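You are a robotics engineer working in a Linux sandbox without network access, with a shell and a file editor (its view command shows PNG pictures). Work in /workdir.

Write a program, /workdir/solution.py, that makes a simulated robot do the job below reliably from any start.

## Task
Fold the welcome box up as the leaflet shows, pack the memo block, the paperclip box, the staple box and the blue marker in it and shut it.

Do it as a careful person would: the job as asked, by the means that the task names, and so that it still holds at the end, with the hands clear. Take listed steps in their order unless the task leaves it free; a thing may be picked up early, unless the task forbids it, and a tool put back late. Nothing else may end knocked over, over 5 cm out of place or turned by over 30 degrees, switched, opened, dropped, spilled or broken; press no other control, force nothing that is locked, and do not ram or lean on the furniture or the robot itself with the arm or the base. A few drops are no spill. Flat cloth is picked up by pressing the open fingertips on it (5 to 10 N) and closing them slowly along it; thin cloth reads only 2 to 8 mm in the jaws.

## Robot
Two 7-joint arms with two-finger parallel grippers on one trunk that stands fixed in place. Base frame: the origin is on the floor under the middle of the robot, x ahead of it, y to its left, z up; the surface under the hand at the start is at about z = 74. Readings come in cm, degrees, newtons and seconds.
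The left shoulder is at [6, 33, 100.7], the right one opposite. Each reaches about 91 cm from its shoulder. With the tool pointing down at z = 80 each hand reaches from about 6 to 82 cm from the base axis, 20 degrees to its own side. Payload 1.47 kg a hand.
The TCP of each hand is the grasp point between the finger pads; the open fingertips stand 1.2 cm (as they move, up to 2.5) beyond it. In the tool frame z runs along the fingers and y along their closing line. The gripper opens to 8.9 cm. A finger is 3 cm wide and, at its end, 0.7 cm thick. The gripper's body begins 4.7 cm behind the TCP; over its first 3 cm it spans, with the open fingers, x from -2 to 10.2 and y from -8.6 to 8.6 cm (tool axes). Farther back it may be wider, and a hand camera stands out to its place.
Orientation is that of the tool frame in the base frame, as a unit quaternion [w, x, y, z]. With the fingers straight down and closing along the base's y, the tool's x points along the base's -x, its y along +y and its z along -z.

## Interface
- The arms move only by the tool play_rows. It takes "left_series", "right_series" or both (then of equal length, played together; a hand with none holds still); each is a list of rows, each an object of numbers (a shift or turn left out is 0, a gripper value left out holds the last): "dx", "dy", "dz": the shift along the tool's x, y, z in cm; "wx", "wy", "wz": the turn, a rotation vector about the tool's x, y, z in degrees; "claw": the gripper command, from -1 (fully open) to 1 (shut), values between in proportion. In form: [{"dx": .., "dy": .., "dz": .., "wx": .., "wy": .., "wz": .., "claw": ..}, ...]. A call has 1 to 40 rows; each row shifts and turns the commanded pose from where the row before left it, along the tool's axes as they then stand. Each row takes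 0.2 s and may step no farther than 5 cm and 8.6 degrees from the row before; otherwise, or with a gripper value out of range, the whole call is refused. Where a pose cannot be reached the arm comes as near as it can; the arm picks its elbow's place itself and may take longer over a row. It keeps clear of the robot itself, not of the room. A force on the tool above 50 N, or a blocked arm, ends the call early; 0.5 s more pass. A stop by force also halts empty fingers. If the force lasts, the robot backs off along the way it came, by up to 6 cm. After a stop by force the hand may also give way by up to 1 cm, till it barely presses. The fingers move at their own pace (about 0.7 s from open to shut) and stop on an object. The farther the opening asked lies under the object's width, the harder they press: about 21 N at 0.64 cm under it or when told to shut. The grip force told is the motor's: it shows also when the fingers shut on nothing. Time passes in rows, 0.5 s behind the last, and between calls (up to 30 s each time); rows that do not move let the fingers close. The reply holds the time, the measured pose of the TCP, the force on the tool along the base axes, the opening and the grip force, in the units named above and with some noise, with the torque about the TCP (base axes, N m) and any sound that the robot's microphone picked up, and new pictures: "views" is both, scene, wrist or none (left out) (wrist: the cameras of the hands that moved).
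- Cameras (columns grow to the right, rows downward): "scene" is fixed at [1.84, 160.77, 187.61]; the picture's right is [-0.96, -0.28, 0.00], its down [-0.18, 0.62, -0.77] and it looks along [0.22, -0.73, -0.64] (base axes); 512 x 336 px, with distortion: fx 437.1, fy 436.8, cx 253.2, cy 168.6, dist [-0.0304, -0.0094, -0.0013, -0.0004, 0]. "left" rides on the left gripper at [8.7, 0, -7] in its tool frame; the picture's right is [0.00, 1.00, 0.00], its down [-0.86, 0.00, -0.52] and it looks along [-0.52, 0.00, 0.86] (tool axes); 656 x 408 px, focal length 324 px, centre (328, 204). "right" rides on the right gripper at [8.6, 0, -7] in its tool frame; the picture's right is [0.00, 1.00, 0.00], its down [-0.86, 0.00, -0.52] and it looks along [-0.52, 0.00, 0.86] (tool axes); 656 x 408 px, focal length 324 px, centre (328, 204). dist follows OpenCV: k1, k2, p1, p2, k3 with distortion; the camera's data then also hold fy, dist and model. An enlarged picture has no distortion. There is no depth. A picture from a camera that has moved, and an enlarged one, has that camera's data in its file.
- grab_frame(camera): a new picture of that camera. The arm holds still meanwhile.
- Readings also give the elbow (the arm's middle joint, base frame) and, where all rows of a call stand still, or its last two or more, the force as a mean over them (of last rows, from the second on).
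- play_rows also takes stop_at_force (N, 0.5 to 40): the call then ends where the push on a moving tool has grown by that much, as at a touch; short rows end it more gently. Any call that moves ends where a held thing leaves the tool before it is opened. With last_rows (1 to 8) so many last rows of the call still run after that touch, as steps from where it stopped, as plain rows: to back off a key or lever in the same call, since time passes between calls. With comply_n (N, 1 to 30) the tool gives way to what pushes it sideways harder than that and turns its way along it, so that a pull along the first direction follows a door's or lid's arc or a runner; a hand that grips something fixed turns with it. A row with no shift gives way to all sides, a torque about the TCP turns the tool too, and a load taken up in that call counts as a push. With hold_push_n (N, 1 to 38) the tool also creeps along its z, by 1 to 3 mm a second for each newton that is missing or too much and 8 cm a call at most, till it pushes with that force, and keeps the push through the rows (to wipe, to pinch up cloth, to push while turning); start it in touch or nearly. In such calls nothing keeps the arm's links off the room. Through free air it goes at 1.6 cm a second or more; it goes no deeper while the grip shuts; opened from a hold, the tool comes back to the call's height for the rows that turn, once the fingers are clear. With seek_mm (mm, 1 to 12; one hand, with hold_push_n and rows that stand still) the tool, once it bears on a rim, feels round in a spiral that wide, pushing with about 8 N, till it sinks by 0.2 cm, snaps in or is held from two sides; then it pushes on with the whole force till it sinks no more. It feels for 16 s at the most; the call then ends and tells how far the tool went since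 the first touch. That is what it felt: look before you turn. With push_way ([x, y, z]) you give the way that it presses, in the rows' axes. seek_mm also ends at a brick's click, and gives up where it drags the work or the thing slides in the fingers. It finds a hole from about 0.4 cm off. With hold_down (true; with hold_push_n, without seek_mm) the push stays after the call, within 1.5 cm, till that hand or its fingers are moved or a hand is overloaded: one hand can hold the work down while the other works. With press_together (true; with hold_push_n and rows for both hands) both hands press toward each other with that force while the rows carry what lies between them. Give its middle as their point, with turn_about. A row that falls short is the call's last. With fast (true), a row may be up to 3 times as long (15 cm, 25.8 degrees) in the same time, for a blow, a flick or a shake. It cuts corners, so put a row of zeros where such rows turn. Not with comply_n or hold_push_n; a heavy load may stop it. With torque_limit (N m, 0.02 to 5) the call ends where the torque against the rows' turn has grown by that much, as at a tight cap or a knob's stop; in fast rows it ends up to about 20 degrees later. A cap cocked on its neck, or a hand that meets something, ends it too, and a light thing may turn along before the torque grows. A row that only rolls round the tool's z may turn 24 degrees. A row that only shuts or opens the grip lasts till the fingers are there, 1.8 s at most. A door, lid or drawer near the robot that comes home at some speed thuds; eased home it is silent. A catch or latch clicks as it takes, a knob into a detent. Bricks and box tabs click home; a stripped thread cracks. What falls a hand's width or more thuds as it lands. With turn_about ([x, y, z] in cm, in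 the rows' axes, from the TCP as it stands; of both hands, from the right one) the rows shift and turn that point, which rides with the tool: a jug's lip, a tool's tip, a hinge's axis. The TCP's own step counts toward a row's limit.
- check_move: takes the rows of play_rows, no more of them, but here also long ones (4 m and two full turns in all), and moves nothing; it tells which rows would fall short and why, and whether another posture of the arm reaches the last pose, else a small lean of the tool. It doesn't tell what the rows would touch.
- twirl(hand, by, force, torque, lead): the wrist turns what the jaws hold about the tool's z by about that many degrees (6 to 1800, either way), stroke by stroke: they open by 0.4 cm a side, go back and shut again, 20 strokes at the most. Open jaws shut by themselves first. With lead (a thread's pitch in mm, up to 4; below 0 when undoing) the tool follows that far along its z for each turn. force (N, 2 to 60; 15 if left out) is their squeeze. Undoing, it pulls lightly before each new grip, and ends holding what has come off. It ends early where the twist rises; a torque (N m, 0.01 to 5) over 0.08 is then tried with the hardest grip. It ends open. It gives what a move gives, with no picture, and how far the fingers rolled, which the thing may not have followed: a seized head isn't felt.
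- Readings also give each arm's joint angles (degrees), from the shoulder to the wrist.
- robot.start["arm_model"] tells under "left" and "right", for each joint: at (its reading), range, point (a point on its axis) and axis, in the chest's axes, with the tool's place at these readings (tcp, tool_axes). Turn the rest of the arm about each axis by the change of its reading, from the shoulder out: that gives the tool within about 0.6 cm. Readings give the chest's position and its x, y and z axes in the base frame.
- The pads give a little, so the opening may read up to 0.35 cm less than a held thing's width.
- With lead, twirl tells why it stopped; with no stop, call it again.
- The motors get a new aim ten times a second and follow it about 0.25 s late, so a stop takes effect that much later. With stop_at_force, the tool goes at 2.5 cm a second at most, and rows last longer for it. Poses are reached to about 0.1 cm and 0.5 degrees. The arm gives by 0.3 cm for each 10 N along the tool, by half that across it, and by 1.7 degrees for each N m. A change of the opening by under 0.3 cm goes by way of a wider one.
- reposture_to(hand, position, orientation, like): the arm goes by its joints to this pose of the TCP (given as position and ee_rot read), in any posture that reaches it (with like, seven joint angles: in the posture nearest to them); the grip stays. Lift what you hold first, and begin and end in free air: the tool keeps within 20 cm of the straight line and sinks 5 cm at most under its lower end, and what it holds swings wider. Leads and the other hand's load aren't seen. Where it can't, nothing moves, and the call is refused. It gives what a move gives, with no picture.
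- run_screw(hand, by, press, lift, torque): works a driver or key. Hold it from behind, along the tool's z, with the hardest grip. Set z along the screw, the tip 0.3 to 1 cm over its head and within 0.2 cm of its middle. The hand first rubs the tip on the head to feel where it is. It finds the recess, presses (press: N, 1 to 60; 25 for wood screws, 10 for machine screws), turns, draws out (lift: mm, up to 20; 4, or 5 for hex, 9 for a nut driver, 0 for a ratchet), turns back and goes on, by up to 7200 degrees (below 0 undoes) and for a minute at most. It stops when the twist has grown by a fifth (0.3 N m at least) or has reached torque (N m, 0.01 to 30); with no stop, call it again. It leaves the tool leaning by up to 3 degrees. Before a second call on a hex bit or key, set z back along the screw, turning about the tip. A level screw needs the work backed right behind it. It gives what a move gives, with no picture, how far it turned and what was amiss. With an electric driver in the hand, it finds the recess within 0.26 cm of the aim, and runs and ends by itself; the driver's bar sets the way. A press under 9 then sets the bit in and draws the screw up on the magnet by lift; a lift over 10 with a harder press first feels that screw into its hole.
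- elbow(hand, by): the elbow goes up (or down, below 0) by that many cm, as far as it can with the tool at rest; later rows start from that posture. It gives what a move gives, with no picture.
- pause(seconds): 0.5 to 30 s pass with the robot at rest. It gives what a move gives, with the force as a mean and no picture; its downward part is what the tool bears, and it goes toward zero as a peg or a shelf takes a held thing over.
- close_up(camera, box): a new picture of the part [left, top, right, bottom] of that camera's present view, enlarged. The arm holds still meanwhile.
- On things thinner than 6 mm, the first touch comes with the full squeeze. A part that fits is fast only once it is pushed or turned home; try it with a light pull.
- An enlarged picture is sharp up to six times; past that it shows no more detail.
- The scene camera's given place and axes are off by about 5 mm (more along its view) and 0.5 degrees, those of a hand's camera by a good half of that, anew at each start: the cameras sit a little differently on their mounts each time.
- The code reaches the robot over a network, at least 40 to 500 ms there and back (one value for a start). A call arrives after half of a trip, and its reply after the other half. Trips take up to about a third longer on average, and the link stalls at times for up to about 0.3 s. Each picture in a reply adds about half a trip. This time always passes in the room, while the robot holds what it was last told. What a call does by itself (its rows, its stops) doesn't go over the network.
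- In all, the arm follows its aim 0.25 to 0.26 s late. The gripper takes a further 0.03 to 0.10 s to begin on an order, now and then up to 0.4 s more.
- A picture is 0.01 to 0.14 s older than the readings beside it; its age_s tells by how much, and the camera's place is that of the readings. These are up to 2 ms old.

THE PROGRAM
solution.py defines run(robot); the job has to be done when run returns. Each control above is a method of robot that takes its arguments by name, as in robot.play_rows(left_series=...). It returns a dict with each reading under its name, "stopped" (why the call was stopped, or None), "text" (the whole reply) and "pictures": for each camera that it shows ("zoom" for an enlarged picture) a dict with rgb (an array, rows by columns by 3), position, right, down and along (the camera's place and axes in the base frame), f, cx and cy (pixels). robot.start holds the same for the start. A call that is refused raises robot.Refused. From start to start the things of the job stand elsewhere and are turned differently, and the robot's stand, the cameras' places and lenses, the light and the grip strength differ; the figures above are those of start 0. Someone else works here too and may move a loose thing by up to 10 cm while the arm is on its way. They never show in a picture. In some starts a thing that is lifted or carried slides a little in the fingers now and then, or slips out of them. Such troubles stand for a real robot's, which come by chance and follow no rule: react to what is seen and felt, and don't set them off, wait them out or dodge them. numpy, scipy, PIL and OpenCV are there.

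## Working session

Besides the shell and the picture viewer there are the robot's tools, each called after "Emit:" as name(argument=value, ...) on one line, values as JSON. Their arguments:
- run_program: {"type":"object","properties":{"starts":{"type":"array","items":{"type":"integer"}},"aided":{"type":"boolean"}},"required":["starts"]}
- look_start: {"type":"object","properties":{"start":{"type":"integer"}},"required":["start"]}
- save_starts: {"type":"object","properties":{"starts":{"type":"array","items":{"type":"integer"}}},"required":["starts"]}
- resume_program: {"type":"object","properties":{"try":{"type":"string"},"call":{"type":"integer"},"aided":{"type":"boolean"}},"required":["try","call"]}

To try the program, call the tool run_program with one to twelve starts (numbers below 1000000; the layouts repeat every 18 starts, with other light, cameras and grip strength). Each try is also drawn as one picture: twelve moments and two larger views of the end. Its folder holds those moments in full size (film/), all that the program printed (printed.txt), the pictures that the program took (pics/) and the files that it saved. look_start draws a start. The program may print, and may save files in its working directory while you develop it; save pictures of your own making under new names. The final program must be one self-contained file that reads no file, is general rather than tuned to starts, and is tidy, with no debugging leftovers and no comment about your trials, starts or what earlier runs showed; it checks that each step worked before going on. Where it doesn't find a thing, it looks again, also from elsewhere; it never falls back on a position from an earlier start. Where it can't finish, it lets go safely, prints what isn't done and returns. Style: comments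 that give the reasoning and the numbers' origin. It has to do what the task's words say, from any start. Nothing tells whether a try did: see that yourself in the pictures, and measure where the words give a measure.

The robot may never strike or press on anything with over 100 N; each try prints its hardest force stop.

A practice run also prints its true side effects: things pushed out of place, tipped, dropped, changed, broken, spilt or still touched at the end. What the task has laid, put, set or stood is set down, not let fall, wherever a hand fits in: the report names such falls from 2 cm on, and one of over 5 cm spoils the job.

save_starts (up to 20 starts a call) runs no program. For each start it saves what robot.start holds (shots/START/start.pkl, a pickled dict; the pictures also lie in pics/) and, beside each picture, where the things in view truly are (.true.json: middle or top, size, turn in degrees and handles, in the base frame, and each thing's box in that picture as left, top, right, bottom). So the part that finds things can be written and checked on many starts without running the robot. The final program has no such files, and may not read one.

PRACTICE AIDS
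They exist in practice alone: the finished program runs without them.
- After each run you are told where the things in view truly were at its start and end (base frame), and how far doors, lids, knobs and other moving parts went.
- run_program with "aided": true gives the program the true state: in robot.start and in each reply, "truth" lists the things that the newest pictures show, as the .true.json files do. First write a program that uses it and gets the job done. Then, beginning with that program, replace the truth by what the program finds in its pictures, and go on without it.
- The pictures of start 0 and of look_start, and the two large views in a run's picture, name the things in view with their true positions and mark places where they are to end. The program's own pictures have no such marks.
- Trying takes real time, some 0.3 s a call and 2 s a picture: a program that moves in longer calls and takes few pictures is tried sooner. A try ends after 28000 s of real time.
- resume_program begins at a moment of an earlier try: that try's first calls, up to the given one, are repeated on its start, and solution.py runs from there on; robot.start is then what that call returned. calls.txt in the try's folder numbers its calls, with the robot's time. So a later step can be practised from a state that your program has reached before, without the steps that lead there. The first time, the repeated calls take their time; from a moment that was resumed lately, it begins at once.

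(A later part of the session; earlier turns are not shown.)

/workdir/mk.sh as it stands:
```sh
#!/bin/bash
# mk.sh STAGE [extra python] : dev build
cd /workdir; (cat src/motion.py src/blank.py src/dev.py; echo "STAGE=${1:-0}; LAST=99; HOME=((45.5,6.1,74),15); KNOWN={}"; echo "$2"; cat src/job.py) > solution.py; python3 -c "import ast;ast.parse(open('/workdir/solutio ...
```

```bash
cd /workdir && cat src/motion.py src/blank.py src/dev.py
```

```text
import re

import cv2
import numpy as np
from scipy.optimize import least_squares
from scipy.spatial.transform import Rotation

# ---------------------------------------------------------------- geometry helpers

DOWN = np.diag([-1.0, 1.0, -1.0])   # fingers down, camera on the side of -x
UP = np.array([0.0, 0.0, 1.0])


class Failed(Exception):
    """A step didn't work and can't be put right."""


def vec(*a):
    return np.array(a, float)


def unit(a):
    return np.asarray(a, float) / np.linalg.norm(a)


def rot(axis, degrees):
    return Rotation.from_rotvec(unit(axis) * np.radians(degrees)).as_matrix()


def rot_x(degrees):
    return rot((1, 0, 0), degrees)


def rot_y(degrees):
    return rot((0, 1, 0), degrees)


def rot_z(degrees):
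    return rot((0, 0, 1), degrees)


def turn_between(R0, R1):
    """Rotation vector (degrees, in R0's axes) that takes R0 to R1."""
    return np.degrees(Rotation.from_matrix(R0.T @ R1).as_rotvec())


def turned(R, rotvec):
    return R @ Rotation.from_rotvec(np.radians(rotvec)).as_matrix()


def from_quat(q):
    return Rotation.from_quat([q[1], q[2], q[3], q[0]]).as_matrix()


def to_quat(R):
    x, y, z, w = Rotation.from_matrix(R).as_quat()
    return [float(w), float(x), float(y), float(z)]


def heading(R):
    """How far a hand is turned from DOWN about the vertical, once it is set upright the shortest way."""
    return np.degrees(np.arctan2(-R[1, 0] - R[0, 1], R[1, 1] - R[0, 0]))


def sin(degrees):
    return np.sin(np.radians(degrees))


def cos(degrees):
    return np.cos(np.radians(degrees))


def wrap(degrees):
    return (degrees + 180.0) % 360.0 - 180.0


# ---------------------------------------------------------------- the arms

OPEN = 8.9
WRIST = 24.7    # from the TCP back to the wrist's middle, by the arm model


def tip_reach(width):
    """How far the fingertips stand beyond the TCP at this opening.

    Each finger rides on a 5.5 cm crank; touching the table gives 1.24 cm open and 2.46 cm shut.
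    """
    return np.sqrt(5.5 ** 2 - (width / 2 - 0.9) ** 2) - 2.965


def claw_for(width):
    return float(np.clip(1.0 - 2.0 * width / OPEN, -1.0, 1.0))


def pose_for(point, R, opening, x=0.0, finger=0):
    """The pose that brings a fingertip to a point.

    x picks the place across the finger (its corners are at +-1.5), finger the pad (-1 or 1; 0 is
    midway between them).
    """
    return point - R @ vec(x, finger * opening / 2, tip_reach(opening)), R, opening


def backed(pose, distance, opening=None):
    """The pose drawn back along the fingers."""
    p, R, width = pose
    return p - distance * R[:, 2], R, width if opening is None else opening


def raised(pose, height):
    return (pose[0] + height * UP, *pose[1:])


def hull(pose):
    """Outermost points of the hand: fingertips, knuckles, body, camera and wrist."""
    p, R, opening = pose
    tip, half = tip_reach(opening), opening / 2
    points = [(sx * x, sy * y, z) for sx in (-1, 1) for sy in (-1, 1)
              for x, y, z in ((1.5, half + 0.7, tip), (2.0, half + 4.2, -4.7), (3.7, 4.0, -8.0), (4.0, 4.0, -WRIST))]
    return p + np.array(points + [(10.2, -2.0, -6.0), (10.2, 2.0, -6.0)]) @ R.T


def crowding(a, b):
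    """By how much two sets of skeleton points are nearer than 15 cm; check_move objects from 12 cm on."""
    return np.maximum(0, 15 - np.linalg.norm(a[:, :, None] - b[:, None], axis=3).min((1, 2)))


class Linkage:
    """An arm's joints as the robot describes them, worked out for many postures (rows of q) at once."""

    def __init__(self, model, chest, chest_axes):
        self.zero, self.range = np.array(model["at"]), np.array(model["range"])
        self.points = chest + np.array([*model["point"], model["tcp"]]) @ chest_axes
        self.axes, self.tool = np.array(model["axis"]) @ chest_axes, (model["tool_axes"] @ chest_axes).T

    def forward(self, q):
        """The joints' points with the TCP last, the joints' axes, and the tool's axes."""
        R, points, axes = np.eye(3)[None], [np.tile(self.points[0], (len(q), 1))], []
        for i, axis in enumerate(self.axes):
            R = R @ Rotation.from_rotvec(np.outer(q[:, i] - self.zero[i], axis), degrees=True).as_matrix()
            points.append(points[-1] + R @ (self.points[i + 1] - self.points[i]))
            axes.append(R @ axis)
        return np.stack(points, 1), np.stack(axes, 1), R @ self.tool

    def follow(self, q, p, R, rounds):
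        """Move toward poses with the least joint motion, as the arm does. Gives the postures and the cm that they miss by."""
        for _ in range(rounds + 1):
            points, axes, tool = self.forward(q)
            # A radian of turn counts as 20 cm.
            miss = np.c_[p - points[:, 7], 20 * Rotation.from_matrix(R @ tool.swapaxes(1, 2)).as_rotvec()]
            J = np.concatenate([np.cross(axes, points[:, 7:] - points[:, :7]), 20 * axes], 2)
            step = np.degrees(J @ np.linalg.solve(J.swapaxes(1, 2) @ J + np.eye(6), miss[..., None]))[..., 0]
            q = q + step * 25 / np.maximum(25, abs(step).max(1, keepdims=True))
        return q, np.linalg.norm(miss, axis=1)

    def skeleton(self, q):
        """Points along the middle of the foot and upper arm (5), the forearm (4), and the hand with its camera (5)."""
        points, axes, tool = self.forward(q)
        shoulder, upper, elbow, wrist, tcp = (points[:, i] for i in (0, 2, 3, 4, 7))
        fore = axes[:, 4] * np.sum((elbow - wrist) * axes[:, 4], 1, keepdims=True)
        hand = [tcp + tool @ vec(*a) for a in ((0, 0, -WRIST), (0, 0, -15), (0, -5, -5), (0, 5, -5), (8.7, 0, -7))]
        return np.stack([shoulder - 22 * UP, shoulder - 11 * UP, shoulder, (shoulder + upper) / 2, upper]
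                        + [wrist + s * fore for s in (1, 0.67, 0.33, 0)] + hand, 1)


class Arm:
    """One arm's readings, and the pose that it was last told (rows are relative to that)."""

    def __init__(self, name, start):
        self.name, self.side = name, 1 if name == "left" else -1
        self.linkage = Linkage(start["arm_model"][name], np.array(start["chest position"]), np.array(start["chest axes"]))
        self.shoulder = self.linkage.points[0]
        self.read(start)
        self.opening = min(self.width, OPEN)

    def read(self, reply):
        n = self.name
        self.pos, self.ori = np.array(reply[n + "_position"]), from_quat(reply[n + "_ee_rot"])
        self.force = np.array(reply.get(n + "_mean force", reply[n + "_force"]))
        self.torque = np.array(reply[n + "_ft_torque"])
        self.width, self.joints = reply[n + "_width"], reply[n + "_joint angles"]
        # Rows count from the commanded pose, which force control and stops shift unseen. It is
        # the measured pose less the arm's give: 0.03 cm/N along the tool, half of that across it.
        self.p, self.R = self.pos - self.ori @ (vec(0.015, 0.015, 0.03) * (self.ori.T @ self.force)), self.ori

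    @property
    def pose(self):
        return self.p, self.R, self.opening

    def bearing(self, point):
        return np.degrees(np.arctan2(*(point - self.shoulder).T[1::-1]))

    def elbow_up(self, bearing, roll):
        """Joint angles with the elbow over the line to the hand; at roll 0 the camera is on the side away from the shoulder."""
        return np.stack(np.broadcast_arrays(-self.side * bearing, 0, 0, 115, 0, 65, self.side * roll), -1)

    def rehearse(self, poses, turns, shifts):
        """Play poses through on the model, turned about the vertical and shifted in many ways at once.

        Gives for each way how strained it is (0 is at ease), and the arm's skeleton at each pose.
        """
        spin = Rotation.from_rotvec(np.outer(turns, UP), degrees=True).as_matrix()
        first, upright = shifts + spin @ poses[0][0], heading(poses[0][1])
        bearing = self.bearing(first)
        q = self.elbow_up(bearing, wrap(upright + turns + 180 - bearing))
        q = self.linkage.follow(q, first + 10 * UP, spin @ rot_z(upright) @ DOWN, 6)[0]
        strain, skeletons, (low, high) = np.zeros(len(q)), [], self.linkage.range.T
        for i, (p, R, _) in enumerate(poses):
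            q, miss = self.linkage.follow(q, shifts + spin @ p, spin @ R, 2 if i else 7)
            skeletons.append(self.linkage.skeleton(q))
            # Near a joint's end the arm swings its elbow out; the elbow itself is straight at 23 degrees.
            at_end, straight = np.maximum(0, 5 - np.minimum(q - low, high - q).min(1)), np.maximum(0, 55 - q[:, 3])
            strain = np.maximum(strain, 3 * np.maximum(0, miss - 0.3) + 0.04 * at_end + 0.15 * straight
                                + crowding(skeletons[-1][:, :5], skeletons[-1][:, 8:]))
        return strain, skeletons

    def handy(self, point, near=40, far=52):
        """The nearest place at this height where the upright hand is neither cramped nor stretched."""
        out = (point - self.shoulder) * vec(1, 1, 0)
        return point + (np.clip(np.linalg.norm(out), near, far) - np.linalg.norm(out)) * unit(out)

    def upright_at(self, point):
        """The upright pose at a point that leaves the last joint about as it is."""
        return point, rot_z(heading(self.R) + self.bearing(point) - self.bearing(self.p)) @ DOWN, self.opening

    def stretch(self, pose):
        """From the shoulder to the wrist."""
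        return np.linalg.norm(pose[0] - WRIST * pose[1][:, 2] - self.shoulder)


class Hands:
    """Moves both arms along paths: lists of (TCP, tool axes, opening) in the base frame."""

    def __init__(self, robot):
        self.robot = robot
        self.left, self.right = Arm("left", robot.start), Arm("right", robot.start)
        self.heard = ""

    def take(self, reply):
        self.heard += reply["text"]
        self.left.read(reply)
        self.right.read(reply)
        return reply

    @staticmethod
    def steps(start, path, step, turn):
        """Cut a path into poses one row apart."""
        poses, (p0, R0, w0) = [], start
        for p1, R1, w1 in path:
            rotvec = turn_between(R0, R1)
            n = int(max(1, np.ceil(max(np.linalg.norm(p1 - p0) / step, np.linalg.norm(rotvec) / turn) - 1e-6)))
            for s in np.arange(1, n + 1) / n:
                poses.append((p0 + (p1 - p0) * s, turned(R0, rotvec * s), w0 + (w1 - w0) * s))
            p0, R0, w0 = p1, R1, w1
        return poses

    @staticmethod
    def rows(arm, poses):
        rows, (p0, R0, w0) = [], arm.pose
        for p, R, w in poses:
            shift = np.r_[R0.T @ (p - p0), turn_between(R0, R)]
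            rows.append(dict(zip(("dx", "dy", "dz", "wx", "wy", "wz"), map(float, shift))))
            if abs(w - w0) > 1e-6:
                rows[-1]["claw"] = claw_for(w)
            p0, R0, w0 = p, R, w
        return rows

    def move(self, arm, *path, step=4.0, turn=8.0, push=None, carrying=False, **options):
        """Follow a path, pressing with the force vector `push` if given; tells whether it got to the end."""
        poses = self.steps(arm.pose, path, step, turn)
        while poses:
            if push is not None:
                options.update(hold_push_n=float(np.linalg.norm(push)), push_way=[float(a) for a in arm.R.T @ unit(push)])
            reply = self.take(self.robot.play_rows(**{arm.name + "_series": self.rows(arm, poses[:40])}, **options))
            why = reply["stopped"] or ""
            row = re.search(r"row (\d+)", why)
            done = min(int(row.group(1)) if row else 40, len(poses))
            arm.opening = poses[done - 1][2]
            # Card that touches both fingers counts as held, so letting off it ends a call too.
            if "held thing left" in why and not carrying:
                poses = self.steps(arm.pose, poses[done:] or poses[-1:], step, turn)
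            elif why and ("stop_at_force" in options or "held thing left" in why):
                return False
            elif why or push is None and "short by" in reply["text"] and np.linalg.norm(arm.p - poses[done - 1][0]) > 1:
                raise Failed(f"the {arm.name} arm was stopped")
            else:
                poses = poses[done:]
        return True

    def shift(self, arm, by, **options):
        return self.move(arm, (arm.p + by, arm.R, arm.opening), **options)

    def grip(self, arm, opening):
        return self.move(arm, *[(arm.p, arm.R, opening)] * 2)

    def press(self, arm, force, rows, **options):
        self.move(arm, *[arm.pose] * rows, push=force, **options)

    def rest(self, seconds=0.5):
        self.take(self.robot.pause(seconds=seconds))

    def reachable(self, arm, path):
        rows = self.rows(arm, path)
        text = self.robot.check_move(**{arm.name + "_series": rows})["text"]
        if "fall short" in text: P('   check', len(rows), text[:170])
        return "fall short" not in text

    def travel(self, arm, via, hover, then=()):
        """Go to `hover` by the free point `via`, where the arm takes up a posture that also reaches `then`.

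        The last joint ends with the camera toward the shoulder, so near there both windings are tried.
        """
        self.move(arm, arm.upright_at(via))
        work = arm.bearing((then or [hover])[0][0])
        roll = wrap(heading(hover[1]) + 180 - work)
        for winding in [roll] + [roll - 360 * np.sign(roll)] * bool(abs(roll) > 120):
            self.reposture(arm, via, np.clip(winding + work - arm.bearing(via), -160, 160))
            if self.reachable(arm, [hover, *then]):
                if hasattr(self.robot, 'tag') and self.box.angle['back wall'] > 20: self.robot.tag = 'via'; self.robot.grab_frame(camera=arm.name)
                return self.move(arm, hover)
        raise Failed(f"the {arm.name} arm can't reach its work")

    def reposture(self, arm, point, roll):
        """Stand upright at a free point with the elbow up; at roll 0 the camera is on the side away from the shoulder."""
        bearing = arm.bearing(point)
        like = arm.elbow_up(bearing, roll)
        try:
            self.take(self.robot.reposture_to(hand=arm.name, position=[float(a) for a in point], like=[float(a) for a in like],
                                              orientation=to_quat(rot_z(bearing + roll + 180) @ DOWN)))
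        except self.robot.Refused as e:
            P('   refused', str(e)[:150])


# ---------------------------------------------------------------- the blank
# Measured on the flat blank, in cm. The origin is on the table under the middle of the base, u
# points away from the robot and v to its left, where the lid is. Creases lie at half the thickness.

CARD = 0.3
HALF_U, HALF_V = 9.65, 9.15     # the base, from crease to crease
WALL = 5.05                     # a wall, from its crease to its edge
EAR_V = 8.85                    # the ears' creases
INNER_END, LID_START, LID_END, FLAP_END = 19.75, 14.3, 31.63, 35.9
WING_U = 9.2


def mirrored(half):
    """An outline from its half at u > 0."""
    return half + [(-u, v) for u, v in half[::-1]]


def make_panels():
    """name: (parent, a point of the crease, the way from the crease to the edge, outline)."""
    panels = {
        "base": (None, (0, 0), (0, 0), mirrored([(9.65, -9.15), (9.65, 9.15)])),
        "front wall": ("base", (0, -9.15), (0, -1), mirrored([(9.65, -14.2), (9.65, -9.15)])),
        "wall top": ("front wall", (0, -14.2), (0, -1), mirrored([(9.2, -14.9), (9.2, -14.2)])),
        "inner wall": ("wall top", (0, -14.9), (0, -1), mirrored([(9.0, -19.75), (9.2, -14.9)])),
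        "back wall": ("base", (0, 9.15), (0, 1), mirrored([(9.65, 9.15), (9.65, 14.3)])),
        "lid": ("back wall", (0, 14.3), (0, 1), mirrored([(9.2, 14.3), (9.2, 31.63)])),
        "flap": ("lid", (0, 31.63), (0, 1), mirrored([(8.7, 31.63), (7.5, 35.9)])),
    }
    for side, s in (("near", -1), ("far", 1)):
        def placed(outline, t=1):
            return [(s * u, t * v) for u, v in outline][::s * t]
        panels[side + " side"] = ("base", (s * 9.65, 0), (s, 0),
                                  placed([(9.65, -8.85), (14.7, -8.85), (14.7, 8.85), (9.65, 8.85)]))
        panels[side + " wing"] = ("lid", (s * 9.2, 23), (s, 0),
                                  placed([(9.2, 15.0), (11.7, 16.6), (13.4, 19.7), (13.4, 29.4), (9.2, 30.9)]))
        for end, t in (("front", -1), ("back", 1)):
            panels[f"{side} {end} ear"] = (side + " side", (s * 12.2, t * 8.85), (0, t),
                                           placed([(10.0, 8.85), (14.5, 8.85), (14.5, 13.2), (13.0, 14.7), (10.0, 14.7)], t))
    return panels


PANELS = make_panels()


class Box:
    """Where the box lies and how far each crease is folded (degrees)."""

    def __init__(self, centre, yaw):
        self.centre, self.yaw = np.array(centre, float), yaw
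        self.angle = {name: 0.0 for name in PANELS}

    @property
    def axes(self):
        return rot_z(self.yaw)

    def at(self, u, v, z=0.0):
        return self.centre + self.axes @ vec(u, v, z)

    def local(self, p):
        return (p - self.centre) @ self.axes

    def frame(self, name):
        """Turn and shift that take a point of the flat panel to the base frame."""
        parent, (u, v), out, _ = PANELS[name]
        if parent is None:
            return self.axes, self.centre
        R, t = self.frame(parent)
        hinge, fold = vec(u, v, CARD / 2), rot(np.cross(vec(*out, 0), UP), self.angle[name])
        return R @ fold, t + R @ (hinge - fold @ hinge)

    def corners(self, name, z=CARD / 2):
        R, t = self.frame(name)
        return t + np.array([(u, v, z) for u, v in PANELS[name][3]]) @ R.T

# ---- dev only
import pickle
TN={'left side':'near side','right side':'far side','lid flap':'flap','left lid wing':'near wing','right lid wing':'far wing','left front ear':'near front ear','left back ear':'near back ear','right front ear':'far front ear','right back ear':'far back ear'}
class Spy:
    def __init__(s,robot):
        s._r=robot; s.start=robot.start; s.Refused=robot.Refused; s.log=[]; s.n=0; s.tag=''; s.truth={}; s.fresh={}
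        s._see(robot.start)
        if 'arm_model' not in s.start:
            P('no arm model', list(s.start)); s.start=dict(pickle.load(open('/workdir/shots/0/start.pkl','rb')),**s.start)
    def _see(s,r):
        if r.get('pictures'):
            s.fresh={}
            for t in r.get('truth') or []:
                n=t['name'].replace('welcome box ',''); n=TN.get(n,n); s.truth[n]=t; s.fresh[n]=t
    def __getattr__(s,name):
        f=getattr(s._r,name)
        def g(**kw):
            r=f(**kw); s.n+=1; s._see(r)
            s.log.append(dict(n=s.n,name=name,tag=s.tag,kw=kw,r=r))
            if r.get('stopped') and 'stop_at_force' not in kw: P('   !',s.n,r['stopped'][:150])
            for w in ("click","thud","short") if name!="check_move" else ():
                if w in r['text']: P('   *',s.n,r['text'][max(0,r['text'].index(w)-60):][:160].replace('\n',' '))
            return r
        return g
    def save(s): pickle.dump(s.log,open('log.pkl','wb'))
def angles(spy):
    sh=lambda n:n.split()[0][0]+'wing' if 'wing' in n else ''.join(w[0] for w in n.split()).upper() if ' ' in n else n
    T=spy.fresh
    return ' '.join(f"{sh(n)}={t['now']:.0f}" for n,t in T.items() if 'now' in t and abs(t['now'])>0.5)+''.join(f" box{t['centre']},{t['yaw']},{t['tilt']}" for n,t in T.items() if n=='welcome box')
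def true_box(spy,box=None):
    t=spy.truth['welcome box']
    b=box or Box((0,0,74),0)
    b.centre=vec(*t['centre'][:2],74); b.yaw=t['yaw']
    for n,t in spy.truth.items():
        if n in PANELS and 'now' in t: b.angle[n]=t['now']
    return b
_out=open('out.txt','w')
def P(*a): print(*a,file=_out,flush=True)
np.set_printoptions(suppress=True,precision=2,linewidth=200)
```

```bash
cd /workdir && sed -n 272,300p src/job.py; ./mk.sh 0; wc solution.py; df -h /workdir | tail -1
```

```text
    def roll_poses(self):
        upright, pose = self.rolling()
        return [upright(30), pose(0), pose(20), pose(60), pose(150), pose_for(self.box.at(0, -7.8, CARD), self.tool(180), 3)]

    def rolling(self):
        box = self.box

        def corner(v, z, lean, opening):
            R = self.tool(180, lean)
            return pose_for(box.at(0, v, z), R, opening, finger=np.sign(box.axes[:, 1] @ R[:, 1]))

        def pose(a):
            top, lean = min(a, 90), np.interp(a, (0, 20, 40, 60, 90, 165), (50, 56, 50, 38, 22, 0))
            hinge = vec(-HALF_V + 0.7 * sin(top), 5.2 + 0.7 * cos(top))
            along, normal = vec(sin(a), cos(a)), vec(-cos(a), sin(a))
            v, z = hinge + 3.5 * along + 0.15 * normal
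            if a + lean < 90:
                v, z = vec(v, z) + 0.7 * (along - vec(cos(lean), sin(lean)))
            return corner(v, z, lean, 6.5 if a < 70 else (v + 9.3) / cos(lean) + np.interp(a, (90, 135), (0.7, 0)))

        def upright(wall):
            return corner(-HALF_V - 10.5 * cos(wall) - 0.8, 10.5 * sin(wall) - 1.35, np.interp(wall, (50, 85), (15, 40)), 6.5)
        return upright, pose

    def roll_front(self):
        arm, (upright, pose) = self.right, self.rolling()
        self.shift(arm, 6 * UP)
        self.go(arm, raised(upright(30), 9), self.roll_poses())
        self.move(arm, upright(30))
  993  6186 50126 solution.py
/dev/vda        252G  2.7G   79G   4% /
```

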